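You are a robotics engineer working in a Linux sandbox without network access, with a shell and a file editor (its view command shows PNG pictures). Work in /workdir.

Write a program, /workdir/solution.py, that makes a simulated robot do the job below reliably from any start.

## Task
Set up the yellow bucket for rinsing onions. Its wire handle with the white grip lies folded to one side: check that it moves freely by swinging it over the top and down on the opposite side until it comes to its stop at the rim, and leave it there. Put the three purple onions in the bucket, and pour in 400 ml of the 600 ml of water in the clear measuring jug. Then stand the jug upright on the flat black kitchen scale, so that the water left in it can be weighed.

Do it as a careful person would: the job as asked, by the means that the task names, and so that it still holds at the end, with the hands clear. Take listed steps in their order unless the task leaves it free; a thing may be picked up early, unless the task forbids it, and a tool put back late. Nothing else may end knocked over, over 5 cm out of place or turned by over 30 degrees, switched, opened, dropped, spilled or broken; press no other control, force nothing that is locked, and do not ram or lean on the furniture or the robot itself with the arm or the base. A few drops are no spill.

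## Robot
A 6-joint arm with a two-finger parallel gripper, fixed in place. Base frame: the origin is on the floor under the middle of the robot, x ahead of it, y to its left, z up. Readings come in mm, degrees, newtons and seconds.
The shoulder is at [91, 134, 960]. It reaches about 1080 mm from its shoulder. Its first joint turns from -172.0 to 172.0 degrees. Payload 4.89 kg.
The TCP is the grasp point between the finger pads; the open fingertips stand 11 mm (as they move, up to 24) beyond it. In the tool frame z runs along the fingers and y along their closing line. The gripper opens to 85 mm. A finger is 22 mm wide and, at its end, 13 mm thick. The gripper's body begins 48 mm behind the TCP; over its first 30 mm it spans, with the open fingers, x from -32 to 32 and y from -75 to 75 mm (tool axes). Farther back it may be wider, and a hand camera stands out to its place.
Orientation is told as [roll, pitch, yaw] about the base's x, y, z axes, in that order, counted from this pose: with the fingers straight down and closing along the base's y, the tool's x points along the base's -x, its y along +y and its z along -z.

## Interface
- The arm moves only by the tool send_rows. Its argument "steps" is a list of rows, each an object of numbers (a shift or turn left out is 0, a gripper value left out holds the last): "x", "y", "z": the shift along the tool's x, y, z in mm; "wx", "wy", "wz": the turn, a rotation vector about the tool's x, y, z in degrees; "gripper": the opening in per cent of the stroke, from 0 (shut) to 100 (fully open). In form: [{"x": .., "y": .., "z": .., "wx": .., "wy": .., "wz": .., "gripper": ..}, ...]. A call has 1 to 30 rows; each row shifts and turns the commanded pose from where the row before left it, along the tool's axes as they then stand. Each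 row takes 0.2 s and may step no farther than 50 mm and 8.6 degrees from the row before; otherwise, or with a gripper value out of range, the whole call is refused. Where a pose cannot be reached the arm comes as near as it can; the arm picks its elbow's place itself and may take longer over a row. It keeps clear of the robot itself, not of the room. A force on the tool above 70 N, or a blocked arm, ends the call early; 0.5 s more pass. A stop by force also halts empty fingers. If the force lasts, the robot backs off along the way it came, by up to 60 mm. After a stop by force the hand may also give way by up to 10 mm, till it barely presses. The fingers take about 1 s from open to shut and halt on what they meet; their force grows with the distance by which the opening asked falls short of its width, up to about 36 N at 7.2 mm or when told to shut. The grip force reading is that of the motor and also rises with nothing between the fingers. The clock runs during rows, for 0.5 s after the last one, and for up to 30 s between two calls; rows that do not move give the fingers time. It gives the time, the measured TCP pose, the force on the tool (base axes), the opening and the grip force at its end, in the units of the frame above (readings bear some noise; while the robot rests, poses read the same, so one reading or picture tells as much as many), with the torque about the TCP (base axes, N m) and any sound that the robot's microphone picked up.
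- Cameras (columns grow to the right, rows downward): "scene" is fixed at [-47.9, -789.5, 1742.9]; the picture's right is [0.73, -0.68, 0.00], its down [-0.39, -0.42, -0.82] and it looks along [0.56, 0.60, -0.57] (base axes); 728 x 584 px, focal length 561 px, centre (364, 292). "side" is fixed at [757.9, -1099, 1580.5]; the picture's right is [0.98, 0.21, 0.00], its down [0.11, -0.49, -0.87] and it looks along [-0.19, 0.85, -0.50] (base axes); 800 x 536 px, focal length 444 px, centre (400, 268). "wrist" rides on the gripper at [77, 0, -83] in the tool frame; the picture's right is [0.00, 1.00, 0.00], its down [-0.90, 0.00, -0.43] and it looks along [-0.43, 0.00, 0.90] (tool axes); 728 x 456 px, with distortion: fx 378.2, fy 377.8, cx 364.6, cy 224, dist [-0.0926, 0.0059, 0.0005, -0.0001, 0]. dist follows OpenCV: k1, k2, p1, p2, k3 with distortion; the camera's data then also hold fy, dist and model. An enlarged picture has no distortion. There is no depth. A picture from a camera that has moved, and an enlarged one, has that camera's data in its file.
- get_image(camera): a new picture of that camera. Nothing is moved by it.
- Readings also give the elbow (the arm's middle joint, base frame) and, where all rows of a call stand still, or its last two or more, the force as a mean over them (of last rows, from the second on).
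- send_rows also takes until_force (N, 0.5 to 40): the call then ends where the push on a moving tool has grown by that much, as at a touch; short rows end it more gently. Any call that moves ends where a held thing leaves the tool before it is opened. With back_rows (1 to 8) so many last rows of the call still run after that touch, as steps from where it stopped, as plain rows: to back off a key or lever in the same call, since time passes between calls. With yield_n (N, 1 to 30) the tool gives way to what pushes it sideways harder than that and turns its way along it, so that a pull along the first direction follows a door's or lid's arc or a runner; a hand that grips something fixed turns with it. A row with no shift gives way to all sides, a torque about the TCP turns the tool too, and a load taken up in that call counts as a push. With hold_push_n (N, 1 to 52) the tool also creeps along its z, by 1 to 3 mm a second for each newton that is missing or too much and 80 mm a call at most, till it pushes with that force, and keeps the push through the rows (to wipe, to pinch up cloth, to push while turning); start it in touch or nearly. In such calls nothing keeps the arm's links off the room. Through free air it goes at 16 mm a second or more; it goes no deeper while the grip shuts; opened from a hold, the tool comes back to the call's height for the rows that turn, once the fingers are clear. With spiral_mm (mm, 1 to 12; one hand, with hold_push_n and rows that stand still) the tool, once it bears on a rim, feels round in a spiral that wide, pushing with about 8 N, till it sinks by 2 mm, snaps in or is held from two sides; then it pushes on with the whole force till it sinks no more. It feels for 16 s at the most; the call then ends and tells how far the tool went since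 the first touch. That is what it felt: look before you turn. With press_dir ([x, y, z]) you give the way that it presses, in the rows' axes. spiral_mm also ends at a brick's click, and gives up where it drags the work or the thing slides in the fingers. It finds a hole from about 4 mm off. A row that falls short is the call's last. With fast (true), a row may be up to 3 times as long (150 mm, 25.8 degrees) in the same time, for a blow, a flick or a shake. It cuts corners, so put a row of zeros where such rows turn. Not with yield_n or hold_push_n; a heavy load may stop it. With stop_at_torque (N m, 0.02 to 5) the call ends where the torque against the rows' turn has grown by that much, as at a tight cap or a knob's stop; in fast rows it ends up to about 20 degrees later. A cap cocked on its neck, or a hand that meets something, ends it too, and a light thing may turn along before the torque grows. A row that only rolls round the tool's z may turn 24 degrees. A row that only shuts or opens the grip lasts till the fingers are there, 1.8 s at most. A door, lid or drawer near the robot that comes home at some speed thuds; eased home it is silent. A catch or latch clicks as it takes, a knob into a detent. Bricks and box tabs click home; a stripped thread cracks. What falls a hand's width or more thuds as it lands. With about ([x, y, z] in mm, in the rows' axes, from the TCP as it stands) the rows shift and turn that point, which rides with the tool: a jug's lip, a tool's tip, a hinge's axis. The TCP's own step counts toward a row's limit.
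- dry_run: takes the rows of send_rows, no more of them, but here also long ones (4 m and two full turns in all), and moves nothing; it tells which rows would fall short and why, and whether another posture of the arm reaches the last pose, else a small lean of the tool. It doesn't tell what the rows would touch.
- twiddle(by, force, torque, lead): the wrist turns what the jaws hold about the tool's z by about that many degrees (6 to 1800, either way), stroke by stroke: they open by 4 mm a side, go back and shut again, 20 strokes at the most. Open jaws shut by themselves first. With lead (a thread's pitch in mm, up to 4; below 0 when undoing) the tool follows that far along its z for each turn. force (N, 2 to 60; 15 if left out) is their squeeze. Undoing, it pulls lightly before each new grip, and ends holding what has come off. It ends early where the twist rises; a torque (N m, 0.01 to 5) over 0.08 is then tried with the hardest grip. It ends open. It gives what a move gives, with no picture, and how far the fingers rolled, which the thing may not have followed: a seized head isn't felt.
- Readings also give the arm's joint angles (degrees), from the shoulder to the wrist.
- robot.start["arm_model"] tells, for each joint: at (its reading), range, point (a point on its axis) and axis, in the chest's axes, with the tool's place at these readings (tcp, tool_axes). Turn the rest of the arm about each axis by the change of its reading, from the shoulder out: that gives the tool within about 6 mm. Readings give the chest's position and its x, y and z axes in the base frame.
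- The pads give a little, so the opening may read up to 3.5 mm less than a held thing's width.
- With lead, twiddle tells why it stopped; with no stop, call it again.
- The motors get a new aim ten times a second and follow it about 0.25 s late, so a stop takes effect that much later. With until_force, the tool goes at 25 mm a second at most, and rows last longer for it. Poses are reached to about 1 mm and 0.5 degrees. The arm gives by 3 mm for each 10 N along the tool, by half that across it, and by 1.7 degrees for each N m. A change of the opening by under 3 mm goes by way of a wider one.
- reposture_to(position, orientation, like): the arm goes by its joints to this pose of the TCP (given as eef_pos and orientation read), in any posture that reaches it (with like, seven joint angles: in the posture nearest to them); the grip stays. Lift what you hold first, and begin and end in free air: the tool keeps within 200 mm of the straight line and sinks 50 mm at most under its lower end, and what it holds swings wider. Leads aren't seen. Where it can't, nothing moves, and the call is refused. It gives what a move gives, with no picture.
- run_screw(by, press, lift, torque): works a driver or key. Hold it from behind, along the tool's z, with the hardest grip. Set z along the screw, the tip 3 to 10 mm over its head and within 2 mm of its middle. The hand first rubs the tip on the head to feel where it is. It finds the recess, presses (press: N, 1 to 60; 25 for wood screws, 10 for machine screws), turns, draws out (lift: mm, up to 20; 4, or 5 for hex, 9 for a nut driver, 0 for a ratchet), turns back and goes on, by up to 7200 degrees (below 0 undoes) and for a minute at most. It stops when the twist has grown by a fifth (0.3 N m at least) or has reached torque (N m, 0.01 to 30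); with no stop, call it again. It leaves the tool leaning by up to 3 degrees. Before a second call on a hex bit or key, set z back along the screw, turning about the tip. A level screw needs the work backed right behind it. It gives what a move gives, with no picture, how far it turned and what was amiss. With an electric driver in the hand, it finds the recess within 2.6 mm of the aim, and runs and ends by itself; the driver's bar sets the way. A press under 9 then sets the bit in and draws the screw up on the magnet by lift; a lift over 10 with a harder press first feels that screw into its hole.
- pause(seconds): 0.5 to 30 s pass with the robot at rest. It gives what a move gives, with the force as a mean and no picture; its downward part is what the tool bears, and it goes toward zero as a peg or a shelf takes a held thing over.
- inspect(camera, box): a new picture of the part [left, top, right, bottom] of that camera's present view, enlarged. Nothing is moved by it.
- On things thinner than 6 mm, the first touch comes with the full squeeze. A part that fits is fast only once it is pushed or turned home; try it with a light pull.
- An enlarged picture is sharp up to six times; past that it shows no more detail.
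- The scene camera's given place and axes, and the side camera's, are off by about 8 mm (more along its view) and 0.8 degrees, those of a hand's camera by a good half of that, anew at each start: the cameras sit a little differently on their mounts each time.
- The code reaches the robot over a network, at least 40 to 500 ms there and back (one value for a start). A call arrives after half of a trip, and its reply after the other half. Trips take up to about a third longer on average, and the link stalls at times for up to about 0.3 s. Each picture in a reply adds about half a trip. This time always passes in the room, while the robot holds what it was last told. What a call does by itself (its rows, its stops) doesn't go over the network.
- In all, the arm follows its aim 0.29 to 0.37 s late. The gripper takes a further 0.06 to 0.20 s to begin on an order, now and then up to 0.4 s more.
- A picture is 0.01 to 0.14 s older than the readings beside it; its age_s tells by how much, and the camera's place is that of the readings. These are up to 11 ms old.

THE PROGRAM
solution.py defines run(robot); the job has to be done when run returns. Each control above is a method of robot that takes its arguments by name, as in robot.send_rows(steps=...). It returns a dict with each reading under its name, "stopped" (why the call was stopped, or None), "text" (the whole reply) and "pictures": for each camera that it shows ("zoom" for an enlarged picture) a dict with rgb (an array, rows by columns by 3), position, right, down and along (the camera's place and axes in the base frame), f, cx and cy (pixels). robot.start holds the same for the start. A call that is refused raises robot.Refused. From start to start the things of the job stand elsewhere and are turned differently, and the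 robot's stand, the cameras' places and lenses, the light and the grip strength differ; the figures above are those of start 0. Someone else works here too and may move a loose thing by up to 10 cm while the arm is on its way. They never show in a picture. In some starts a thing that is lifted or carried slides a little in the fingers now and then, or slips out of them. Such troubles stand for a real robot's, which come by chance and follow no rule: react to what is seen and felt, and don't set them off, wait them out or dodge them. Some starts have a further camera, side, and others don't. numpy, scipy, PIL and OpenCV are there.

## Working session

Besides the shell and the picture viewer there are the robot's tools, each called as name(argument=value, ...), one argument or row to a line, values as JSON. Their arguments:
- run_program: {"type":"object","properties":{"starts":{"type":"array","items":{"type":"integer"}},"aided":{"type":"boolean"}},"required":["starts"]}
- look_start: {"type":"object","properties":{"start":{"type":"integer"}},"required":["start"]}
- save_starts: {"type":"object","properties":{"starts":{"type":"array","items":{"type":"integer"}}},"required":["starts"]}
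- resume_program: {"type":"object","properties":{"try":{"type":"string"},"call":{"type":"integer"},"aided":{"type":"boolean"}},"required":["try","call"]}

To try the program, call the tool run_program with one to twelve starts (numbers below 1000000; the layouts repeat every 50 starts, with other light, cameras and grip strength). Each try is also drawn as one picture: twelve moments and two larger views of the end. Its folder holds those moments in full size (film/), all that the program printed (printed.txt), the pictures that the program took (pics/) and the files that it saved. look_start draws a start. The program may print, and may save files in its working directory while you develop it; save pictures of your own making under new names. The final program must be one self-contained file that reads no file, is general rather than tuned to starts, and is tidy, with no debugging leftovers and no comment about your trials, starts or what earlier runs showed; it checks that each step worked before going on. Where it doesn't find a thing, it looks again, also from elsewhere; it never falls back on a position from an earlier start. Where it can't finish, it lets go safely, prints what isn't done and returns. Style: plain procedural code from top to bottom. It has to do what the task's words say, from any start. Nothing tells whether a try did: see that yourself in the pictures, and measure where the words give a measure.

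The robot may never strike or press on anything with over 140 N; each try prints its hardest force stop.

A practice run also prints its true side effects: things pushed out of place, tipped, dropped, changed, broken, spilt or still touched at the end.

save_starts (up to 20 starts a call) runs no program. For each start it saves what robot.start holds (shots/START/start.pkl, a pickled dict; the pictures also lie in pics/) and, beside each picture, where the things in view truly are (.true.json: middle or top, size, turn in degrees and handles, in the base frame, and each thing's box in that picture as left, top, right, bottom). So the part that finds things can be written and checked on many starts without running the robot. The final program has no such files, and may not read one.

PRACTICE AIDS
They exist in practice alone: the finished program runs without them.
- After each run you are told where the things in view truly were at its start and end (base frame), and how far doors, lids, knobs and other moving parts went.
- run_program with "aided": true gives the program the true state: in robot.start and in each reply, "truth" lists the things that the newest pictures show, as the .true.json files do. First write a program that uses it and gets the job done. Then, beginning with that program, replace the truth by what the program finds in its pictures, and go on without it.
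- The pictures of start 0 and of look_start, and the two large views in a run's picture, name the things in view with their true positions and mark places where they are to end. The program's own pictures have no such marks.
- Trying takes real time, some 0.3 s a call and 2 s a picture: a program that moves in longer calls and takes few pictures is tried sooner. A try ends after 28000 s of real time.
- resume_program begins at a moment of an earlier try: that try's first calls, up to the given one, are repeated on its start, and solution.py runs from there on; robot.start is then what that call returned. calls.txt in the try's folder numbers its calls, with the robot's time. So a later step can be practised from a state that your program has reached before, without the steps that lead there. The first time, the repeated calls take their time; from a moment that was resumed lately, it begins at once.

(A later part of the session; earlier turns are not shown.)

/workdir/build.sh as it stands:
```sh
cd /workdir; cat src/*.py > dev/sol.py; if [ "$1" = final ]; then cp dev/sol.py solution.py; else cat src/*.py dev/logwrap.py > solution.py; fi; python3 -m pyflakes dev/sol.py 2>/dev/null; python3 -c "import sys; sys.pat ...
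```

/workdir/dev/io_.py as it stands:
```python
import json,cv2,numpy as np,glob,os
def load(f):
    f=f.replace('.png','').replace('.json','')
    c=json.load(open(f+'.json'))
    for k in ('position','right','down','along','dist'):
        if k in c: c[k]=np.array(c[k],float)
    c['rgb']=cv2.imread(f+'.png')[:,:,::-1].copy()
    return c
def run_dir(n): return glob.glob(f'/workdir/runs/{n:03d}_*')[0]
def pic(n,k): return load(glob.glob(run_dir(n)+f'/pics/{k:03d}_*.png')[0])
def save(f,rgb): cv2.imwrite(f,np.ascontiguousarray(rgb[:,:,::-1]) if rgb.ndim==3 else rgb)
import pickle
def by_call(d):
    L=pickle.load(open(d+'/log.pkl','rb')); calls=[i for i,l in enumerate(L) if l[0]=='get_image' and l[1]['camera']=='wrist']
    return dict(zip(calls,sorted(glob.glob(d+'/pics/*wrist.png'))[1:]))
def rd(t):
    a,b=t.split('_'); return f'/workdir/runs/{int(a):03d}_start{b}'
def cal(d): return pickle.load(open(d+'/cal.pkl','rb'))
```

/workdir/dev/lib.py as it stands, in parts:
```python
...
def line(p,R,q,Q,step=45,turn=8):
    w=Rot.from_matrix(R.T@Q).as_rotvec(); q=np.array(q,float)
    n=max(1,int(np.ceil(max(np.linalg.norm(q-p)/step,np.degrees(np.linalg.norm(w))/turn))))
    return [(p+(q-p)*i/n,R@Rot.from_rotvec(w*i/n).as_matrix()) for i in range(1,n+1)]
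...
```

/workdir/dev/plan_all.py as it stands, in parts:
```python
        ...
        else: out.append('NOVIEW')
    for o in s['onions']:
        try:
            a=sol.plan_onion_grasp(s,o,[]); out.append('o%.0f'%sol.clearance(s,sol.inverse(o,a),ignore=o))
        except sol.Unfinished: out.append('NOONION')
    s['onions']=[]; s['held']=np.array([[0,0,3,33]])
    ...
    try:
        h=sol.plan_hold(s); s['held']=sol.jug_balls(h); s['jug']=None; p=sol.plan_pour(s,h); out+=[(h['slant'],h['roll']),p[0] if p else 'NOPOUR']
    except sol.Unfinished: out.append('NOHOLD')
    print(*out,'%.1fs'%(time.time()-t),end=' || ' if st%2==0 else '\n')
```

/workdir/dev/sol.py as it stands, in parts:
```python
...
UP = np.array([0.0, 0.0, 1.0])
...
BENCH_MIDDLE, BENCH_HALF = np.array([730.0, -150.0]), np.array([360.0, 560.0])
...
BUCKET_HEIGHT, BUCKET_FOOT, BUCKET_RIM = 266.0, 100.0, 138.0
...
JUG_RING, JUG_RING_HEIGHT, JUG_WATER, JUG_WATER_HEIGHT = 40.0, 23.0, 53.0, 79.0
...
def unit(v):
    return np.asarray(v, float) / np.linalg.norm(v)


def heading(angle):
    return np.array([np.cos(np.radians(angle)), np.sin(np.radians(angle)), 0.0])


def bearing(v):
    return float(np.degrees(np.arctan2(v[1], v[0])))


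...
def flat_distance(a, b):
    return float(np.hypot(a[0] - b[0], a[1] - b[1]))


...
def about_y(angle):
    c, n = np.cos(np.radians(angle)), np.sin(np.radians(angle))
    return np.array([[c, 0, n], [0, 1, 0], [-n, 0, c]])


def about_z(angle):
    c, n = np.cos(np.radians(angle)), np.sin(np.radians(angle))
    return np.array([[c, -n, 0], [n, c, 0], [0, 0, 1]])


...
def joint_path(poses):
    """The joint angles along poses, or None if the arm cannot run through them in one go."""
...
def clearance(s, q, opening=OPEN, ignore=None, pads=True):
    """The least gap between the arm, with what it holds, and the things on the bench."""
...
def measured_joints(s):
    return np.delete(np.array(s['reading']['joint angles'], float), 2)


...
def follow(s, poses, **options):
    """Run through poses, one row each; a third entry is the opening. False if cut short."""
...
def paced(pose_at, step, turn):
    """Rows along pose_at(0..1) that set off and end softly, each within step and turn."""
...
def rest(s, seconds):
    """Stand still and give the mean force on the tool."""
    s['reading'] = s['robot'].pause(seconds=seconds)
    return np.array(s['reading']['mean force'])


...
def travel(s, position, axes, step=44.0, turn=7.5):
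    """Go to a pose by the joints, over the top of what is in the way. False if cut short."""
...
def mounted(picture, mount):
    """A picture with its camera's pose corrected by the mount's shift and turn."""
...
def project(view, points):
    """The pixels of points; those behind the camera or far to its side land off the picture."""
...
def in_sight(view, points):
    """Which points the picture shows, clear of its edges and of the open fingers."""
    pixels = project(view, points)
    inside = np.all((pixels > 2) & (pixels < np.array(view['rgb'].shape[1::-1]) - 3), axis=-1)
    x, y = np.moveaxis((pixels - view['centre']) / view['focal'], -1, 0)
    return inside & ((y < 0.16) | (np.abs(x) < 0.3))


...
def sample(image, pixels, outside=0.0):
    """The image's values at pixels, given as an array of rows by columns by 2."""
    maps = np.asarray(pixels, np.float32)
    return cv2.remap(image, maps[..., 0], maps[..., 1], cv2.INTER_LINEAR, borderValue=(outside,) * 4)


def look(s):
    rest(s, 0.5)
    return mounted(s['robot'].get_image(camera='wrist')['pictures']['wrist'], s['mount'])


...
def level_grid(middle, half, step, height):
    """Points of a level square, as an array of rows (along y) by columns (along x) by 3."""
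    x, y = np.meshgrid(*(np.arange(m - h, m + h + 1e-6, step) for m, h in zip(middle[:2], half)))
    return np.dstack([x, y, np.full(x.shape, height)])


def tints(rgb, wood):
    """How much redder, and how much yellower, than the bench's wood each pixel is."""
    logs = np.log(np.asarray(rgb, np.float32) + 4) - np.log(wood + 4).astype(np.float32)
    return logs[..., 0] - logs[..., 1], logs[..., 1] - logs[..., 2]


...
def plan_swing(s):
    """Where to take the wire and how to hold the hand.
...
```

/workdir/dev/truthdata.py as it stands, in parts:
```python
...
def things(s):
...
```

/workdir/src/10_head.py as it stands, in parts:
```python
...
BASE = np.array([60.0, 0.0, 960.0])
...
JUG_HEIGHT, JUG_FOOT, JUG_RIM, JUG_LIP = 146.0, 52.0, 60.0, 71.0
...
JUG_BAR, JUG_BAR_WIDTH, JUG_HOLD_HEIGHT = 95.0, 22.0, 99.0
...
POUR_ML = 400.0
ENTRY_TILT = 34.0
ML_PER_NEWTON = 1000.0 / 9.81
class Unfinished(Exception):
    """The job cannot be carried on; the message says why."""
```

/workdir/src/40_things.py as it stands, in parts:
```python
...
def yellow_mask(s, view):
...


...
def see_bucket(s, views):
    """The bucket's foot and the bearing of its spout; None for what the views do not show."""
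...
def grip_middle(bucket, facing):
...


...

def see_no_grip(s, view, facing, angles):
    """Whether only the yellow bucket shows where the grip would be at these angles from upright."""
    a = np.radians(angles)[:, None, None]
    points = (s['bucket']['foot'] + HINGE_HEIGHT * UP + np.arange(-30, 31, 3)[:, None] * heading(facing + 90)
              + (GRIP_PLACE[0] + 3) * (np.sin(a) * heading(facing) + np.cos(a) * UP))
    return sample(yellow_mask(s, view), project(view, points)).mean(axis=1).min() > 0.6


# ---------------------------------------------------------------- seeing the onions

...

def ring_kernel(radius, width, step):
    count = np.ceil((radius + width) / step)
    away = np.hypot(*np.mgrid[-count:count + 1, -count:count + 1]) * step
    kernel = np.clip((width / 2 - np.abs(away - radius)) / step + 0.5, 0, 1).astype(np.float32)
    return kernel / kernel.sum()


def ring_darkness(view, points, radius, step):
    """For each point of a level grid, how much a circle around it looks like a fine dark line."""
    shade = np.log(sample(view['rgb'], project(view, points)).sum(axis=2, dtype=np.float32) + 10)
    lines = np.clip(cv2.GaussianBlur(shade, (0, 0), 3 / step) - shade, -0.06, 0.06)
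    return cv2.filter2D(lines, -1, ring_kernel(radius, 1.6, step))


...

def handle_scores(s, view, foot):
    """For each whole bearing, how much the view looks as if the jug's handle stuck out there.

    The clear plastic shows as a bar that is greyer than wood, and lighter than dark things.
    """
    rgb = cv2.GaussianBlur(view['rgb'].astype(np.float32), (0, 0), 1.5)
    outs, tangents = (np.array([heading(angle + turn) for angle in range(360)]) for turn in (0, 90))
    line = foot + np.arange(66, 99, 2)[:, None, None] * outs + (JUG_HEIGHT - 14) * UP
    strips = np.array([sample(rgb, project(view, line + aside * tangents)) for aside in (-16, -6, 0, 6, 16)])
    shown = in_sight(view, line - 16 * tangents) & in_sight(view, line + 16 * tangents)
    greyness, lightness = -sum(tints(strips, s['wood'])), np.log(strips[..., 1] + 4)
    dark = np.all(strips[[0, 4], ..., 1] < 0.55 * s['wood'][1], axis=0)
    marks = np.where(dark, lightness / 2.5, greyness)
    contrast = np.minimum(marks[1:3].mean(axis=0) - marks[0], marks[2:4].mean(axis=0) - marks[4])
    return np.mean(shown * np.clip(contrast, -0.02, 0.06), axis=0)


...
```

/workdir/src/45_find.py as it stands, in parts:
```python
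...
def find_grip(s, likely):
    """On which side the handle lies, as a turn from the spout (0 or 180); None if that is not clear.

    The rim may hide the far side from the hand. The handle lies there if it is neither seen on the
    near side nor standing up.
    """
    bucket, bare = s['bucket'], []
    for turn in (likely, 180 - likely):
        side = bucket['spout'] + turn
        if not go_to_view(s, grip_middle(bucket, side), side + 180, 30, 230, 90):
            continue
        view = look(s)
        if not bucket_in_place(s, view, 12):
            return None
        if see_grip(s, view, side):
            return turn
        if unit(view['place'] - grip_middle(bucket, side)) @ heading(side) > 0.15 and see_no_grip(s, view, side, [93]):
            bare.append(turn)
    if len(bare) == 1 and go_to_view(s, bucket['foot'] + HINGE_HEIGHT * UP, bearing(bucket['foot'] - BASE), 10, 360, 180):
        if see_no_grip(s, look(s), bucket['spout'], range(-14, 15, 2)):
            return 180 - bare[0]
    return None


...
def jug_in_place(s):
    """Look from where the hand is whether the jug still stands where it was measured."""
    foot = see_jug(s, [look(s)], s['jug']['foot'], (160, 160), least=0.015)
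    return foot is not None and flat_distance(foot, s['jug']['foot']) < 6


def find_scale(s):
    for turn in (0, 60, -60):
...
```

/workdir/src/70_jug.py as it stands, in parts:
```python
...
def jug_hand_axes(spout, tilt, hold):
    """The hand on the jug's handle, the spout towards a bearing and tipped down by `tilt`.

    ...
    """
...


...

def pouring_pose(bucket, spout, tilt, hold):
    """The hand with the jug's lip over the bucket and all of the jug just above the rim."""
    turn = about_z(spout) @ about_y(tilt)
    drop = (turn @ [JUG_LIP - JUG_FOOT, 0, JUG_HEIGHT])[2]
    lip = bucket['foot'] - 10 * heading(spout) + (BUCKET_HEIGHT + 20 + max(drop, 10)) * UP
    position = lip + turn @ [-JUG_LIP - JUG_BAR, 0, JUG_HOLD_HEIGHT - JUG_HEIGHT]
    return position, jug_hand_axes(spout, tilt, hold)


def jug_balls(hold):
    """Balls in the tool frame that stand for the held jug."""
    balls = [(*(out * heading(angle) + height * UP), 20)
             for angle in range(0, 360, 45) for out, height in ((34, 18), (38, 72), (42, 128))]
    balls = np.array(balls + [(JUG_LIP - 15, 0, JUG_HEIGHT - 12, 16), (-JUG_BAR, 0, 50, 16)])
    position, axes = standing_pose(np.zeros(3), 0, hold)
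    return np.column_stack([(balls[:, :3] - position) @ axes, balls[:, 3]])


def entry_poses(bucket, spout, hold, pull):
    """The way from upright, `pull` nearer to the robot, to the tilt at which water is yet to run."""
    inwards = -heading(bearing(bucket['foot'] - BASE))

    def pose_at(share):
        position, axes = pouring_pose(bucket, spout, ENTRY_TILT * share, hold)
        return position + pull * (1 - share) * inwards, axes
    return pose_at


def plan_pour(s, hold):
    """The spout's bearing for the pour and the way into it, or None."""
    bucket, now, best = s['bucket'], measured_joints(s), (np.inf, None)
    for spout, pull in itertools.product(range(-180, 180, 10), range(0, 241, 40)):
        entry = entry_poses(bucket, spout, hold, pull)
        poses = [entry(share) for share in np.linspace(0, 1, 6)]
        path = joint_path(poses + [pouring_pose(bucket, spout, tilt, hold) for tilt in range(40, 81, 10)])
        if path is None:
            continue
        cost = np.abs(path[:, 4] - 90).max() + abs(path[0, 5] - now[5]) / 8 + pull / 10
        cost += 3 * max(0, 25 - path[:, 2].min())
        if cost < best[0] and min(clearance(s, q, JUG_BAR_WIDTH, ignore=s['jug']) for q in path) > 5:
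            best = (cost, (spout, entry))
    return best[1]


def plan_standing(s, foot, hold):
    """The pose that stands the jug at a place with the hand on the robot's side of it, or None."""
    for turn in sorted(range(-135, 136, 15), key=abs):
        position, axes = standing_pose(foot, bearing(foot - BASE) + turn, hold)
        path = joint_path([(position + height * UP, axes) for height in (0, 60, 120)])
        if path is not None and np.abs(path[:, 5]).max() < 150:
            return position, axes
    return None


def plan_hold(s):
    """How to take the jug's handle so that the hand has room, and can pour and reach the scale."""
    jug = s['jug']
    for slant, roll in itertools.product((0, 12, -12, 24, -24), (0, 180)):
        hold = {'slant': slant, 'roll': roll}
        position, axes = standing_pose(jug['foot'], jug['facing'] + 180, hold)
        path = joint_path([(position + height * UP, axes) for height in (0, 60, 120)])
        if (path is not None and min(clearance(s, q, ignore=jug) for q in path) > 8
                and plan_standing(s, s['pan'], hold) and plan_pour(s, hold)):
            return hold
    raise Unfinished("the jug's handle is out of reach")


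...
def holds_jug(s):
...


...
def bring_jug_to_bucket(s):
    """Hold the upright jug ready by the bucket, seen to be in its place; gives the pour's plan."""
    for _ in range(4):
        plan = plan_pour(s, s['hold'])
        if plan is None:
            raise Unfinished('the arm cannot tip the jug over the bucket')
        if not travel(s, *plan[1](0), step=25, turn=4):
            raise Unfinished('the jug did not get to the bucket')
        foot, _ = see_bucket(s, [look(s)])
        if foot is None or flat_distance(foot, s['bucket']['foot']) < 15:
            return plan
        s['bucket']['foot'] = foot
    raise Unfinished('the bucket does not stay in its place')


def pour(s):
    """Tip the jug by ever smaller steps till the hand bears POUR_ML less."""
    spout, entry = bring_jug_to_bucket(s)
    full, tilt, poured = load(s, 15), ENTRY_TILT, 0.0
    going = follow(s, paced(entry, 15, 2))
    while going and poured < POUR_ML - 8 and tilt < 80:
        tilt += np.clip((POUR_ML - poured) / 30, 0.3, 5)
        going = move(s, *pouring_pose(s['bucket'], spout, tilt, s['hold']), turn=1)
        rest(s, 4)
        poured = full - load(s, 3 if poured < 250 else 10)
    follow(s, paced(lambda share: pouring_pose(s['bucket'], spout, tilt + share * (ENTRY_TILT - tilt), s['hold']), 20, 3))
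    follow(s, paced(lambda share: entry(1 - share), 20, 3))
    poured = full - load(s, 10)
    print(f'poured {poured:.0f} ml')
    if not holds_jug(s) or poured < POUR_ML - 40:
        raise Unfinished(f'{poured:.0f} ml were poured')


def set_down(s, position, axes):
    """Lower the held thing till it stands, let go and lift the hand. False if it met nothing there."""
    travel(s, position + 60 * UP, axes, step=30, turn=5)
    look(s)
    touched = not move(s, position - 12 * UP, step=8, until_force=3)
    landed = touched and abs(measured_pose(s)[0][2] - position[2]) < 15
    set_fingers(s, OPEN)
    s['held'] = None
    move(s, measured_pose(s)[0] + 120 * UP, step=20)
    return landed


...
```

View /workdir/m.png

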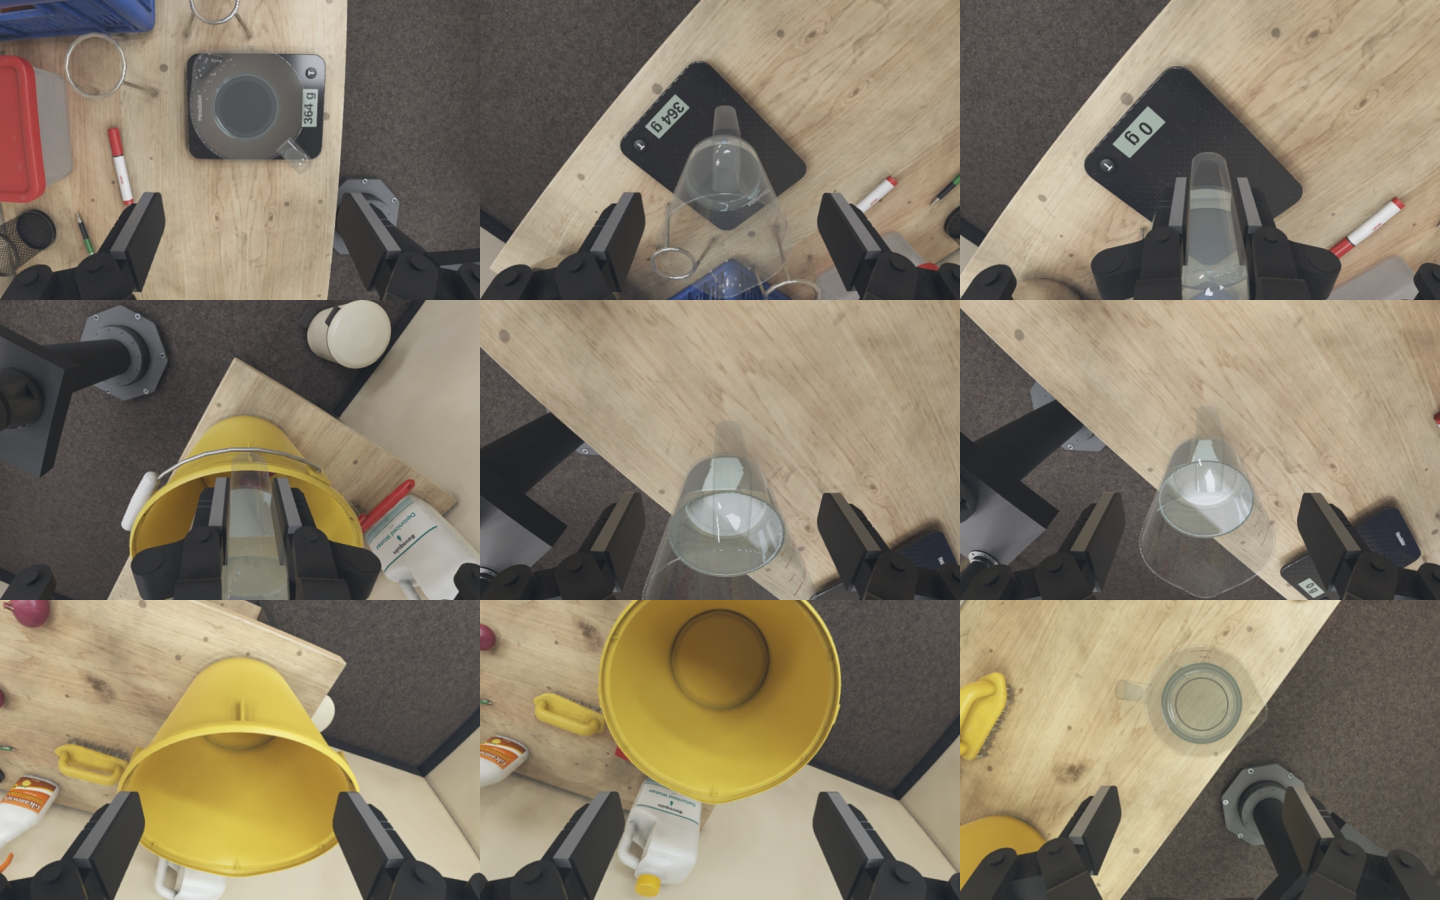

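```bash
cd /workdir; python3 - <<'EOF'
p='src/40_things.py'; t=open(p).read()
a=t.index("def see_no_grip("); b=t.index("# ---------------------------------------------------------------- seeing the onions")
t=t[:a]+'''def see_bare_wall(s, view, facing):
    """Whether a view from outside shows only the bucket's yellow wall where the grip would lie."""
    middle = grip_middle(s['bucket'], facing)
    points = middle + 3 * heading(facing) + np.arange(-30, 31, 3)[None, :, None] * heading(facing + 90)
    outside = unit(view['place'] - middle) @ heading(facing) > 0.15
    return outside and sample(yellow_mask(s, view), project(view, points)).mean() > 0.8


def see_free_mouth(s, view):
    """Whether a view from above shows no wire or grip across the bucket's mouth."""
    points = level_grid(s['bucket']['foot'], (BUCKET_RIM, BUCKET_RIM), 1.0, s['bench'] + BUCKET_HEIGHT)
    mouth = in_sight(view, points) & (np.linalg.norm((points - s['bucket']['foot'])[..., :2], axis=2) < BUCKET_RIM - 20)
    rgb = sample(view['rgb'], project(view, points))
    pale = (tints(rgb, s['wood'])[1] < 0.15) & (rgb[..., 1] > 0.4 * s['wood'][1])
    return mouth.mean() > 0.3 and pale[mouth].mean() < 0.005


'''+t[b:]
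a=t.index("def ring_darkness("); b=t.index("def handle_scores(")
t=t[:a]+'''def on_rings(values, radius, width, step):
    """For each point of a grid, the mean of the values on a circle around it."""
    count = np.ceil((radius + width) / step)
    away = np.hypot(*np.mgrid[-count:count + 1, -count:count + 1]) * step
    kernel = np.clip((width / 2 - np.abs(away - radius)) / step + 0.5, 0, 1)
    return cv2.filter2D(values.astype(np.float32), -1, kernel / kernel.sum(), borderType=cv2.BORDER_CONSTANT)


def dark_lines(view, points, step):
    """How much each point of a level grid looks like part of a fine dark line."""
    shade = np.log(sample(view['rgb'], project(view, points)).sum(axis=2, dtype=np.float32) + 10)
    return in_sight(view, points) * np.clip(cv2.GaussianBlur(shade, (0, 0), 3 / step) - shade, -0.06, 0.06)


def see_jug(s, views, middle=BENCH_MIDDLE, half=BENCH_HALF, least=0.034, step=1.5):
    """The foot of the full jug, or None.

    It is known by the dark ring in its bottom, and by the dark edge and the greyness of its water.
    """
    floor = level_grid(middle, half, step, s['bench'])
    ring, water = floor + JUG_RING_HEIGHT * UP, floor + JUG_WATER_HEIGHT * UP
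    ring_lines, water_lines = (sum(dark_lines(view, points, step) for view in views) for points in (ring, water))
    grey, seen = 0, 0
    for view in views:
        shown = in_sight(view, water)
        grey += shown * np.clip(-sum(tints(sample(view['rgb'], project(view, water)), s['wood'])), -0.05, 0.25)
        seen += shown
    marks = (on_rings(ring_lines, JUG_RING, 1.6, step), on_rings(water_lines, JUG_WATER - 1.5, 1.6, step),
             on_rings(grey, JUG_WATER - 3, 4, step) - on_rings(grey, JUG_WATER + 4, 4, step))
    scores = np.cbrt(np.prod(np.maximum(marks, 0), axis=0)) / np.sqrt(np.maximum(on_rings(seen, JUG_WATER, 4, step), 0.3))
    return floor[np.unravel_index(scores.argmax(), scores.shape)] if scores.max() > least else None


'''+t[b:]
a=t.index("def ring_kernel("); b=t.index("def on_rings(")
t=t[:a]+t[b:]
open(p,'w').write(t)
p='src/45_find.py'; t=open(p).read()
t=t.replace("if unit(view['place'] - grip_middle(bucket, side)) @ heading(side) > 0.15 and see_no_grip(s, view, side, [93]):","if see_bare_wall(s, view, side):")
t=t.replace("if see_no_grip(s, look(s), bucket['spout'], range(-14, 15, 2)):","if see_free_mouth(s, look(s)):")
open(p,'w').write(t)
p='src/70_jug.py'; t=open(p).read()
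t=t.replace("for slant, roll in itertools.product((0, 12, -12, 24, -24), (0, 180)):","for roll, slant in itertools.product((0, 180), (0, -12, 12, -24, 24)):")
open(p,'w').write(t)
EOF
sh build.sh; cat >> dev/io_.py <<'EOF'
def V(r,c):
    import sol
    d=rd(r); s=cal(d); B=by_call(d); return s,sol.mounted(load(B[min(B,key=lambda k:abs(k-c))] if c>0 else list(B.values())[c]),s['mount'])
EOF
python3 - <<'EOF'
import sys; sys.path.insert(0,'/workdir/dev')
import numpy as np,sol,io_,cv2,truthdata,glob
from io_ import V
np.set_printoptions(precision=1,suppress=True,linewidth=200)
for r,cs in (('22_44',(21,24,27)),('22_46',(19,22,25,28,31)),('21_0',(33,40,43))):
    for c in cs:
        s,v=V(r,c); s['bucket']={'foot':sol.see_bucket(s,[v])[0]}; print(r,c,sol.see_free_mouth(s,v),end='; ')
print()
def best(s,vs,*a):
    lo,hi=0,.2
    for _ in range(8):
        m=(lo+hi)/2
        if sol.see_jug(s,vs,*a,least=m) is None: hi=m
        else: lo=m
    return sol.see_jug(s,vs,*a,least=0),round(lo,3)
for r,cs in (('22_0',(102,105,111,114)),('22_17',(101,110))):
    T=truthdata.things(int(r[3:]))
    for c in cs:
        s,v=V(r,c); f,sc=best(s,[v],T['jug']['foot'],(160,160)); print(r,c,(f-T['jug']['foot'])[:2],sc)
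for r,c in (('22_0',111),('22_0',98),('22_0',61),('22_17',110)):
    s,v=V(r,c); print('elsewhere',best(s,[v],np.array([760,-200,0]) if c!=98 else np.array([660,-600,0]),(130,130)))
EOF
python3 dev/plan_all.py 0 | grep -o "([-0-9]*, [0-9]*)\|NO[A-Z]*" | sort | uniq -c
```

```text
22_44 21 True; 22_44 24 True; 22_44 27 True; 22_46 19 True; 22_46 22 True; 22_46 25 True; 22_46 28 True; 22_46 31 True; 21_0 33 False; 21_0 40 True; 21_0 43 True; 
22_0 102 [0.5 0.5] 0.074
22_0 105 [-1.   0.5] 0.073
22_0 111 [0.5 0.5] 0.018
22_0 114 [2.  0.5] 0.016
22_17 101 [0.5 0.5] 0.081
22_17 110 [0.5 0.5] 0.032
elsewhere (array([ 631.5, -214.5,  898.9]), 0.004)
elsewhere (array([ 575. , -596.5,  898.9]), 0.02)
elsewhere (array([ 828. , -280.5,  898.9]), 0.012)
elsewhere (array([ 681. , -238.5,  897.7]), 0.006)
     47 (0, 0)
      2 (0, 180)
      1 (12, 180)
      1 NOVIEW
```

```bash
cd /workdir; python3 - <<'EOF'
p='src/45_find.py'; t=open(p).read()
t=t.replace("(160, 160), least=0.015)","(100, 100), least=0.008)").replace("flat_distance(foot, s['jug']['foot']) < 6\n\n\ndef find_scale","flat_distance(foot, s['jug']['foot']) < 5\n\n\ndef find_scale")
open(p,'w').write(t)
p='src/70_jug.py'; t=open(p).read()
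a=t.index("def pouring_pose("); b=t.index("def jug_balls(")
t=t[:a]+'''def pouring_pose(plan, tilt):
    """The hand with the jug's lip over the plan's aim and all of the jug just above the bucket's rim.

    Up to ENTRY_TILT, before water runs, the jug comes in from nearer to the robot.
    """
    turn = about_z(plan['spout']) @ about_y(tilt)
    drop = (turn @ [JUG_LIP - JUG_FOOT, 0, JUG_HEIGHT])[2]
    lip = plan['aim'] + max(0, 1 - tilt / ENTRY_TILT) * plan['pull'] + (BUCKET_HEIGHT + 20 + max(drop, 10)) * UP
    position = lip + turn @ [-JUG_LIP - JUG_BAR, 0, JUG_HOLD_HEIGHT - JUG_HEIGHT]
    return position, jug_hand_axes(plan['spout'], tilt, plan['hold'])


'''+t[b:]
a=t.index("def entry_poses("); b=t.index("def plan_standing(")
t=t[:a]+'''def plan_pour(s, hold):
    """Where to hold the lip, and with the spout at which bearing, so that the arm can tip the jug; or None."""
    foot, roll, best = s['bucket']['foot'], measured_joints(s)[5], (np.inf, None)
    inwards = -heading(bearing(foot - BASE))
    for short, spout, pull in itertools.product((0, 30, 60), range(-180, 180, 10), range(0, 241, 40)):
        plan = {'aim': foot + short * inwards - 10 * heading(spout), 'pull': pull * inwards, 'spout': spout, 'hold': hold}
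        path = joint_path(pouring_pose(plan, tilt) for tilt in range(0, LAST_TILT + 1, 6))
        if path is None:
            continue
        cost = np.abs(path[:, 4] - 90).max() + abs(path[0, 5] - roll) / 8 + pull / 10 + short
        cost += 3 * max(0, 25 - path[:, 2].min())
        if cost < best[0] and min(clearance(s, q, JUG_BAR_WIDTH, ignore=s['jug']) for q in path) > 5:
            best = (cost, plan)
    return best[1]


'''+t[b:]
t=t.replace("if not travel(s, *plan[1](0), step=25, turn=4):","if not travel(s, *pouring_pose(plan, 0), step=25, turn=4):")
a=t.index("def pour("); b=t.index("def set_down(")
t=t[:a]+'''def tip_jug(s, plan, first, last, turn):
    return follow(s, paced(lambda share: pouring_pose(plan, first + share * (last - first)), 15, turn))


def pour(s):
    """Tip the jug by ever smaller steps till the hand bears POUR_ML less."""
    plan = bring_jug_to_bucket(s)
    full, tilt, poured = load(s, 15), ENTRY_TILT, 0.0
    going = tip_jug(s, plan, 0, tilt, 2)
    while going and poured < POUR_ML - 8 and tilt < LAST_TILT:
        before, tilt = tilt, tilt + np.clip((POUR_ML - poured) / 30, 0.3, 5)
        going = tip_jug(s, plan, before, tilt, 1)
        rest(s, 4)
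        poured = full - load(s, 3 if poured < 250 else 10)
    tip_jug(s, plan, tilt, 0, 3)
    poured = full - load(s, 10)
    print(f'poured {poured:.0f} ml')
    if not holds_jug(s) or poured < POUR_ML - 40:
        raise Unfinished(f'{poured:.0f} ml were poured')


'''+t[b:]
open(p,'w').write(t)
p='src/10_head.py'; t=open(p).read()
t=t.replace("ENTRY_TILT = 34.0","ENTRY_TILT, LAST_TILT = 36, 78")
open(p,'w').write(t)
EOF
sh build.sh; sed -i "s/p\[0\] if p else 'NOPOUR'/(p['spout'],round(sol.flat_distance(p['aim'],s['bucket']['foot']))) if p else 'NOPOUR'/" dev/plan_all.py
python3 - <<'EOF'
t=open('/workdir/dev/plan_all.py').read()
t=t.replace("    for o in s['onions']:\n","    if len(sys.argv)>3:\n        try: sol.plan_swing(s)\n        except sol.Unfinished: out.append('NOSWING'+str(s['bucket']['foot'][:2].round())+str(round(s['bucket']['facing'])))\n    for o in s['onions']:\n")
t=t.replace("out.append('NOONION')","out.append('NOONION'+str(o[:2].round()))").replace("out.append('NOHOLD')","out.append('NOHOLD'+str(s['bucket']['foot'][:2].round())+str(s['jug']['foot'][:2].round()))")
t=t.replace("end=' || ' if st%2==0 else '\\n'","end='\\n'")
open('/workdir/dev/plan_all.py','w').write(t)
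EOF
(python3 dev/plan_all.py 0 > /tmp/p0.txt &  python3 dev/plan_all.py 100 1 s > /tmp/p1.txt; wait); grep -o "([-0-9]*, [0-9]*) (" /tmp/p0.txt | sort | uniq -c; grep -E "NO[HSORP]" /tmp/p0.txt /tmp/p1.txt
```

```text
     48 (0, 0) (
      1 (0, 180) (
      1 (24, 0) (
/tmp/p1.txt:29 g25 g25 o45 o49 o43 r75 NOHOLD[553.  60.][ 548. -206.] 5.3s
```

```bash
cd /workdir; cat > dev/n.sh <<'EOF'
grep -vE "fit_bucket|see_onions|see_clutter" /workdir/runs/$(printf %03d ${1%_*})_start${1#*_}/notes.txt | sed 's/t= *[0-9.]* //; s/  (.*s)$//; s/: the force on the tool changed.*tool got//' | cut -c1-${2:-140}
EOF
```

```text
(no output)
```

run_program(
  starts=[44,46,17,24,8,35,48,45],
)

```text
start 44: the program ran to its end; ended at 478 s after 187 calls; force stops 0; side effects: none; picture: runs/023_start44/film.png
truly, at the start (base frame, mm): bucket handle middle [776.0, 297.0, 1138.0], turned to -93.0 degrees (shut 93.0, open -93.0); red onion middle [573.0, -120.0, 932.0], turned -125.0 degrees; bucket middle [651.0, 253.0, 1032.0], turned -71.0 degrees; red onion middle [780.0, -232.0, 931.0], turned -167.0 degrees; red onion middle [878.0, -334.0, 926.0], turned -7.0 degrees; measuring jug middle [548.0, -285.0, 972.0], turned 88.0 degrees; kitchen scale pan top [662.0, -550.0, 918.0], turned -90.0 degrees
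truly, at the end (base frame, mm): bucket handle middle [522.0, 202.0, 1138.0], turned to 93.0 degrees (shut 93.0, open -93.0); red onion middle [657.0, 248.0, 936.0], turned -89.0 degrees; bucket middle [646.0, 247.0, 1032.0], turned -70.0 degrees; red onion middle [572.0, 238.0, 926.0], turned -36.0 degrees; red onion middle [614.0, 316.0, 934.0], turned 12.0 degrees; measuring jug middle [548.0, -285.0, 972.0], turned 88.0 degrees; kitchen scale pan top [662.0, -550.0, 918.0], turned -90.0 degrees
truly, parts that move: bucket handle turns from 93 (shut) to -93 (open) degrees: -93 at the start, -93 to 93 on the way, 93 at the end; kitchen scale tare button slides from 0 (shut) to 2 (open) mm: -0 at the start, -0 to -0 on the way, -0 at the end; spray bottle trigger turns from 0 (shut) to 20 (open) degrees: -0 at the start, -0 to -0 on the way, -0 at the end; left packing bench drawer slides from 0 (shut) to 415 (open) mm: 0 at the start, 0 to 0 on the way, 0 at the end
Not done: pour the water, stand the jug on the scale. Why: the jug could not be taken.

start 46: the program ran to its end; ended at 493 s after 171 calls; force stops 0; side effects: none; picture: runs/023_start46/film.png
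truly, at the start (base frame, mm): bucket handle middle [802.0, 273.0, 1138.0], turned to -93.0 degrees (shut 93.0, open -93.0); red onion middle [685.0, -155.0, 932.0], turned -119.0 degrees; bucket middle [669.0, 274.0, 1032.0], turned -90.0 degrees; red onion middle [537.0, -163.0, 931.0], turned -74.0 degrees; red onion middle [928.0, -164.0, 926.0], turned -13.0 degrees; measuring jug middle [632.0, -375.0, 972.0], turned -11.0 degrees; kitchen scale pan top [612.0, -550.0, 918.0], turned -90.0 degrees
truly, at the end (base frame, mm): bucket handle middle [533.0, 278.0, 1138.0], turned to 93.0 degrees (shut 93.0, open -93.0); red onion middle [743.0, 282.0, 930.0], turned -107.0 degrees; bucket middle [666.0, 277.0, 1032.0], turned -91.0 degrees; red onion middle [648.0, 264.0, 935.0], turned -41.0 degrees; red onion middle [678.0, 345.0, 929.0], turned -69.0 degrees; measuring jug middle [601.0, -533.0, 990.0], turned 135.0 degrees; kitchen scale pan top [612.0, -550.0, 918.0], turned -90.0 degrees; small sizing ring middle [655.0, -709.0, 936.0], turned 0.0 degrees; kitchen scale tare button middle [508.0, -605.0, 919.0], slid to -0.0 (shut 0.0, open 2.0); kitchen scale middle [594.0, -550.0, 909.0], turned -90.0 degrees; large sizing ring middle [810.0, -614.0, 949.0], turned 0.0 degrees; marker pen middle [824.0, -450.0, 909.0], turned -82.0 degrees; onion middle [816.0, -774.0, 941.0], turned 0.0 degrees; steel mixing bowl middle [594.0, -910.0, 962.0], turned -90.0 degrees; onion middle [882.0, -730.0, 944.0], turned 0.0 degrees
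truly, parts that move: bucket handle turns from 93 (shut) to -93 (open) degrees: -93 at the start, -93 to 93 on the way, 93 at the end; kitchen scale tare button slides from 0 (shut) to 2 (open) mm: -0 at the start, -0 to -0 on the way, -0 at the end; spray bottle trigger turns from 0 (shut) to 20 (open) degrees: -0 at the start, -0 to -0 on the way, -0 at the end; left packing bench drawer slides from 0 (shut) to 415 (open) mm: 0 at the start, 0 to 0 on the way, 0 at the end; right packing bench drawer slides from 0 (shut) to 415 (open) mm: 0 at the start, 0 to 0 on the way, 0 at the end
poured 400 ml
The job is done.

start 17: the program ran to its end; ended at 501 s after 193 calls; force stops 0; side effects: none; picture: runs/023_start17/film.png
truly, at the start (base frame, mm): bucket handle middle [719.0, 93.0, 1138.0], turned to -93.0 degrees (shut 93.0, open -93.0); red onion middle [610.0, -14.0, 932.0], turned -47.0 degrees; bucket middle [711.0, 225.0, 1032.0], turned -177.0 degrees; red onion middle [752.0, -35.0, 931.0], turned -92.0 degrees; red onion middle [764.0, -228.0, 926.0], turned -101.0 degrees; measuring jug middle [592.0, -234.0, 972.0], turned 25.0 degrees; kitchen scale pan top [662.0, -550.0, 918.0], turned -90.0 degrees
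truly, at the end (base frame, mm): bucket handle middle [707.0, 360.0, 1138.0], turned to 93.0 degrees (shut 93.0, open -93.0); red onion middle [709.0, 224.0, 936.0], turned -11.0 degrees; bucket middle [714.0, 228.0, 1032.0], turned -177.0 degrees; red onion middle [755.0, 177.0, 935.0], turned -88.0 degrees; red onion middle [650.0, 227.0, 931.0], turned -37.0 degrees; measuring jug middle [655.0, -538.0, 990.0], turned 139.0 degrees; kitchen scale pan top [662.0, -550.0, 918.0], turned -90.0 degrees; kitchen scale tare button middle [558.0, -605.0, 919.0], slid to -0.0 (shut 0.0, open 2.0); small sizing ring middle [705.0, -709.0, 936.0], turned 0.0 degrees; kitchen scale middle [644.0, -550.0, 909.0], turned -90.0 degrees; large sizing ring middle [860.0, -614.0, 949.0], turned 0.0 degrees; marker pen middle [874.0, -450.0, 909.0], turned -82.0 degrees; onion middle [866.0, -774.0, 941.0], turned 0.0 degrees; steel mixing bowl middle [644.0, -910.0, 962.0], turned -90.0 degrees
truly, parts that move: bucket handle turns from 93 (shut) to -93 (open) degrees: -93 at the start, -93 to 93 on the way, 93 at the end; kitchen scale tare button slides from 0 (shut) to 2 (open) mm: -0 at the start, -0 to -0 on the way, -0 at the end; spray bottle trigger turns from 0 (shut) to 20 (open) degrees: -0 at the start, -0 to -0 on the way, -0 at the end; left packing bench drawer slides from 0 (shut) to 415 (open) mm: 0 at the start, 0 to 0 on the way, 0 at the end; right packing bench drawer slides from 0 (shut) to 415 (open) mm: 0 at the start, 0 to 0 on the way, 0 at the end
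poured 394 ml
The job is done.

start 24: the program ran to its end; ended at 466 s after 166 calls; force stops 0; side effects: none; picture: runs/023_start24/film.png
truly, at the start (base frame, mm): bucket handle middle [611.0, 381.0, 1138.0], turned to -93.0 degrees (shut 93.0, open -93.0); red onion middle [637.0, -4.0, 932.0], turned -22.0 degrees; bucket middle [642.0, 252.0, 1032.0], turned 13.0 degrees; red onion middle [655.0, -138.0, 931.0], turned 2.0 degrees; red onion middle [829.0, -114.0, 926.0], turned -110.0 degrees; measuring jug middle [734.0, -286.0, 972.0], turned -28.0 degrees; kitchen scale pan top [662.0, -500.0, 918.0], turned -90.0 degrees
truly, at the end (base frame, mm): bucket handle middle [676.0, 122.0, 1138.0], turned to 93.0 degrees (shut 93.0, open -93.0); red onion middle [603.0, 273.0, 936.0], turned 38.0 degrees; bucket middle [644.0, 251.0, 1032.0], turned 14.0 degrees; red onion middle [660.0, 244.0, 935.0], turned 53.0 degrees; red onion middle [604.0, 185.0, 930.0], turned -28.0 degrees; measuring jug middle [647.0, -497.0, 990.0], turned 170.0 degrees; kitchen scale pan top [662.0, -500.0, 918.0], turned -90.0 degrees; kitchen scale middle [644.0, -500.0, 909.0], turned -90.0 degrees; kitchen scale tare button middle [558.0, -555.0, 919.0], slid to -0.0 (shut 0.0, open 2.0); small sizing ring middle [705.0, -659.0, 936.0], turned 0.0 degrees; large sizing ring middle [860.0, -564.0, 949.0], turned 0.0 degrees; marker pen middle [874.0, -400.0, 909.0], turned -82.0 degrees; onion middle [866.0, -724.0, 941.0], turned 0.0 degrees
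truly, parts that move: bucket handle turns from 93 (shut) to -93 (open) degrees: -93 at the start, -93 to 93 on the way, 93 at the end; kitchen scale tare button slides from 0 (shut) to 2 (open) mm: -0 at the start, -0 to -0 on the way, -0 at the end; spray bottle trigger turns from 0 (shut) to 20 (open) degrees: -0 at the start, -0 to -0 on the way, -0 at the end; left packing bench drawer slides from 0 (shut) to 415 (open) mm: 0 at the start, 0 to 0 on the way, 0 at the end
poured 409 ml
The job is done.

start 8: the program ran to its end; ended at 589 s after 206 calls; force stops 0; side effects: none; picture: runs/023_start8/film.png
truly, at the start (base frame, mm): bucket handle middle [736.0, 68.0, 1138.0], turned to -93.0 degrees (shut 93.0, open -93.0); red onion middle [491.0, -155.0, 932.0], turned 53.0 degrees; bucket middle [603.0, 66.0, 1032.0], turned -89.0 degrees; red onion middle [591.0, -168.0, 931.0], turned -78.0 degrees; red onion middle [788.0, -341.0, 926.0], turned -79.0 degrees; measuring jug middle [585.0, -319.0, 972.0], turned -79.0 degrees; kitchen scale pan top [612.0, -600.0, 918.0], turned -90.0 degrees
truly, at the end (base frame, mm): bucket handle middle [468.0, 69.0, 1138.0], turned to 93.0 degrees (shut 93.0, open -93.0); red onion middle [606.0, 71.0, 936.0], turned 81.0 degrees; bucket middle [601.0, 70.0, 1032.0], turned -90.0 degrees; red onion middle [577.0, 14.0, 934.0], turned -159.0 degrees; red onion middle [524.0, 75.0, 932.0], turned -155.0 degrees; measuring jug middle [607.0, -588.0, 990.0], turned 134.0 degrees; kitchen scale pan top [612.0, -600.0, 918.0], turned -90.0 degrees; kitchen scale middle [594.0, -600.0, 909.0], turned -90.0 degrees; large sizing ring middle [810.0, -664.0, 949.0], turned 0.0 degrees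; small sizing ring middle [655.0, -759.0, 936.0], turned 0.0 degrees; kitchen scale tare button middle [508.0, -655.0, 919.0], slid to -0.0 (shut 0.0, open 2.0); marker pen middle [824.0, -500.0, 909.0], turned -82.0 degrees; lid middle [974.0, -570.0, 996.0], turned -90.0 degrees; onion middle [816.0, -824.0, 941.0], turned 0.0 degrees; onion middle [882.0, -780.0, 944.0], turned 0.0 degrees; sample box middle [974.0, -570.0, 949.0], turned -90.0 degrees
truly, parts that move: bucket handle turns from 93 (shut) to -93 (open) degrees: -93 at the start, -93 to 93 on the way, 93 at the end; spray bottle trigger turns from 0 (shut) to 20 (open) degrees: -0 at the start, -0 to -0 on the way, -0 at the end; left packing bench drawer slides from 0 (shut) to 415 (open) mm: 0 at the start, 0 to 0 on the way, 0 at the end; kitchen scale tare button slides from 0 (shut) to 2 (open) mm: -0 at the start, -0 to -0 on the way, -0 at the end; right packing bench drawer slides from 0 (shut) to 415 (open) mm: 0 at the start, 0 to 0 on the way, 0 at the end
poured 407 ml
The job is done.

start 35: the program ran to its end; ended at 585 s after 242 calls; force stops 0; side effects: jug tipped; spilled 598 ml or g; bucket was pushed out of place; something was spilt; picture: runs/023_start35/film.png
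truly, at the start (base frame, mm): bucket handle middle [761.0, 179.0, 1138.0], turned to -93.0 degrees (shut 93.0, open -93.0); red onion middle [530.0, -234.0, 932.0], turned -85.0 degrees; bucket middle [632.0, 209.0, 1032.0], turned -103.0 degrees; red onion middle [532.0, -106.0, 931.0], turned 48.0 degrees; red onion middle [828.0, -182.0, 926.0], turned -172.0 degrees; measuring jug middle [675.0, -240.0, 972.0], turned 0.0 degrees; kitchen scale pan top [662.0, -500.0, 918.0], turned -90.0 degrees
truly, at the end (base frame, mm): bucket handle middle [400.0, 437.0, 1138.0], turned to 93.0 degrees (shut 93.0, open -93.0); red onion middle [543.0, 497.0, 932.0], turned -9.0 degrees; bucket middle [532.0, 430.0, 1032.0], turned -93.0 degrees; red onion middle [546.0, 433.0, 935.0], turned 93.0 degrees; red onion middle [502.0, 394.0, 930.0], turned 156.0 degrees; measuring jug middle [761.0, -362.0, 951.0], turned -82.0 degrees; kitchen scale pan top [662.0, -500.0, 918.0], turned -90.0 degrees; spray bottle trigger middle [1054.0, -83.0, 1125.0], turned to -0.0 degrees (shut 0.0, open 20.0); marker pen middle [874.0, -400.0, 909.0], turned -82.0 degrees; pen middle [954.0, -240.0, 905.0], turned -78.0 degrees; spray bottle middle [1054.0, -120.0, 1035.0], turned -90.0 degrees; scrubbing brush middle [874.0, 33.0, 942.0], turned -90.0 degrees; large sizing ring middle [860.0, -564.0, 949.0], turned 0.0 degrees; lid middle [1024.0, -470.0, 996.0], turned -90.0 degrees; pen pot middle [1064.0, -270.0, 949.0], turned -90.0 degrees; kitchen scale middle [644.0, -500.0, 909.0], turned -90.0 degrees
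truly, parts that move: bucket handle turns from 93 (shut) to -93 (open) degrees: -93 at the start, -93 to 93 on the way, 93 at the end; kitchen scale tare button slides from 0 (shut) to 2 (open) mm: -0 at the start, -0 to -0 on the way, -0 at the end; spray bottle trigger turns from 0 (shut) to 20 (open) degrees: -0 at the start, -0 to -0 on the way, -0 at the end; left packing bench drawer slides from 0 (shut) to 415 (open) mm: 0 at the start, 0 to 0 on the way, 0 at the end; right packing bench drawer slides from 0 (shut) to 415 (open) mm: 0 at the start, 0 to 0 on the way, 0 at the end
poured 0 ml
Not done: pour the water, stand the jug on the scale. Why: 0 ml were poured.

start 48: the program ran to its end; ended at 492 s after 169 calls; force stops 0; side effects: none; picture: runs/023_start48/film.png
truly, at the start (base frame, mm): bucket handle middle [467.0, 114.0, 1138.0], turned to -93.0 degrees (shut 93.0, open -93.0); red onion middle [573.0, -122.0, 932.0], turned 43.0 degrees; bucket middle [600.0, 117.0, 1032.0], turned 91.0 degrees; red onion middle [788.0, -118.0, 931.0], turned -54.0 degrees; red onion middle [970.0, -3.0, 926.0], turned -9.0 degrees; measuring jug middle [655.0, -295.0, 972.0], turned 39.0 degrees; kitchen scale pan top [662.0, -550.0, 918.0], turned -90.0 degrees
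truly, at the end (base frame, mm): bucket handle middle [754.0, 168.0, 1138.0], turned to 93.0 degrees (shut 93.0, open -93.0); red onion middle [608.0, 213.0, 936.0], turned -11.0 degrees; bucket middle [623.0, 188.0, 1032.0], turned 81.0 degrees; red onion middle [670.0, 189.0, 934.0], turned -62.0 degrees; red onion middle [612.0, 123.0, 930.0], turned 2.0 degrees; measuring jug middle [652.0, -538.0, 990.0], turned 138.0 degrees; kitchen scale pan top [662.0, -550.0, 918.0], turned -90.0 degrees; kitchen scale tare button middle [558.0, -605.0, 919.0], slid to -0.0 (shut 0.0, open 2.0); small sizing ring middle [705.0, -709.0, 936.0], turned 0.0 degrees; kitchen scale middle [644.0, -550.0, 909.0], turned -90.0 degrees; large sizing ring middle [860.0, -614.0, 949.0], turned 0.0 degrees; marker pen middle [874.0, -450.0, 909.0], turned -82.0 degrees; onion middle [866.0, -774.0, 941.0], turned 0.0 degrees; steel mixing bowl middle [644.0, -910.0, 962.0], turned -90.0 degrees
truly, parts that move: bucket handle turns from 93 (shut) to -93 (open) degrees: -93 at the start, -93 to 93 on the way, 93 at the end; kitchen scale tare button slides from 0 (shut) to 2 (open) mm: -0 at the start, -0 to -0 on the way, -0 at the end; spray bottle trigger turns from 0 (shut) to 20 (open) degrees: -0 at the start, -0 to -0 on the way, -0 at the end; left packing bench drawer slides from 0 (shut) to 415 (open) mm: 0 at the start, 0 to 0 on the way, 0 at the end; right packing bench drawer slides from 0 (shut) to 415 (open) mm: 0 at the start, 0 to 0 on the way, 0 at the end
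poured 402 ml
The job is done.

start 45: the program ran to its end; ended at 529 s after 222 calls; force stops 0; side effects: none; picture: runs/023_start45/film.png
truly, at the start (base frame, mm): bucket handle middle [614.0, 195.0, 1138.0], turned to -93.0 degrees (shut 93.0, open -93.0); red onion middle [481.0, 87.0, 932.0], turned 92.0 degrees; bucket middle [619.0, 328.0, 1032.0], turned 178.0 degrees; red onion middle [633.0, -12.0, 931.0], turned 109.0 degrees; red onion middle [938.0, 35.0, 926.0], turned 158.0 degrees; measuring jug middle [577.0, -227.0, 972.0], turned -47.0 degrees; kitchen scale pan top [612.0, -500.0, 918.0], turned -90.0 degrees
truly, at the end (base frame, mm): bucket handle middle [628.0, 463.0, 1138.0], turned to 93.0 degrees (shut 93.0, open -93.0); red onion middle [663.0, 331.0, 936.0], turned 142.0 degrees; bucket middle [622.0, 330.0, 1032.0], turned 178.0 degrees; red onion middle [553.0, 308.0, 926.0], turned 66.0 degrees; red onion middle [606.0, 284.0, 934.0], turned -143.0 degrees; measuring jug middle [619.0, -270.0, 972.0], turned -47.0 degrees; kitchen scale pan top [612.0, -500.0, 918.0], turned -90.0 degrees; marker pen middle [824.0, -400.0, 909.0], turned -82.0 degrees; large sizing ring middle [810.0, -564.0, 949.0], turned 0.0 degrees; kitchen scale middle [594.0, -500.0, 909.0], turned -90.0 degrees; lid middle [974.0, -470.0, 996.0], turned -90.0 degrees; spray bottle trigger middle [1004.0, -83.0, 1125.0], turned to -0.0 degrees (shut 0.0, open 20.0); pen middle [904.0, -240.0, 905.0], turned -78.0 degrees; kitchen scale tare button middle [508.0, -555.0, 919.0], slid to -0.0 (shut 0.0, open 2.0); small sizing ring middle [655.0, -659.0, 936.0], turned 0.0 degrees
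truly, parts that move: bucket handle turns from 93 (shut) to -93 (open) degrees: -93 at the start, -93 to 93 on the way, 93 at the end; kitchen scale tare button slides from 0 (shut) to 2 (open) mm: -0 at the start, -0 to -0 on the way, -0 at the end; spray bottle trigger turns from 0 (shut) to 20 (open) degrees: -0 at the start, -0 to -0 on the way, -0 at the end; left packing bench drawer slides from 0 (shut) to 415 (open) mm: 0 at the start, 0 to 0 on the way, 0 at the end
Not done: pour the water, stand the jug on the scale. Why: the jug could not be taken.
```

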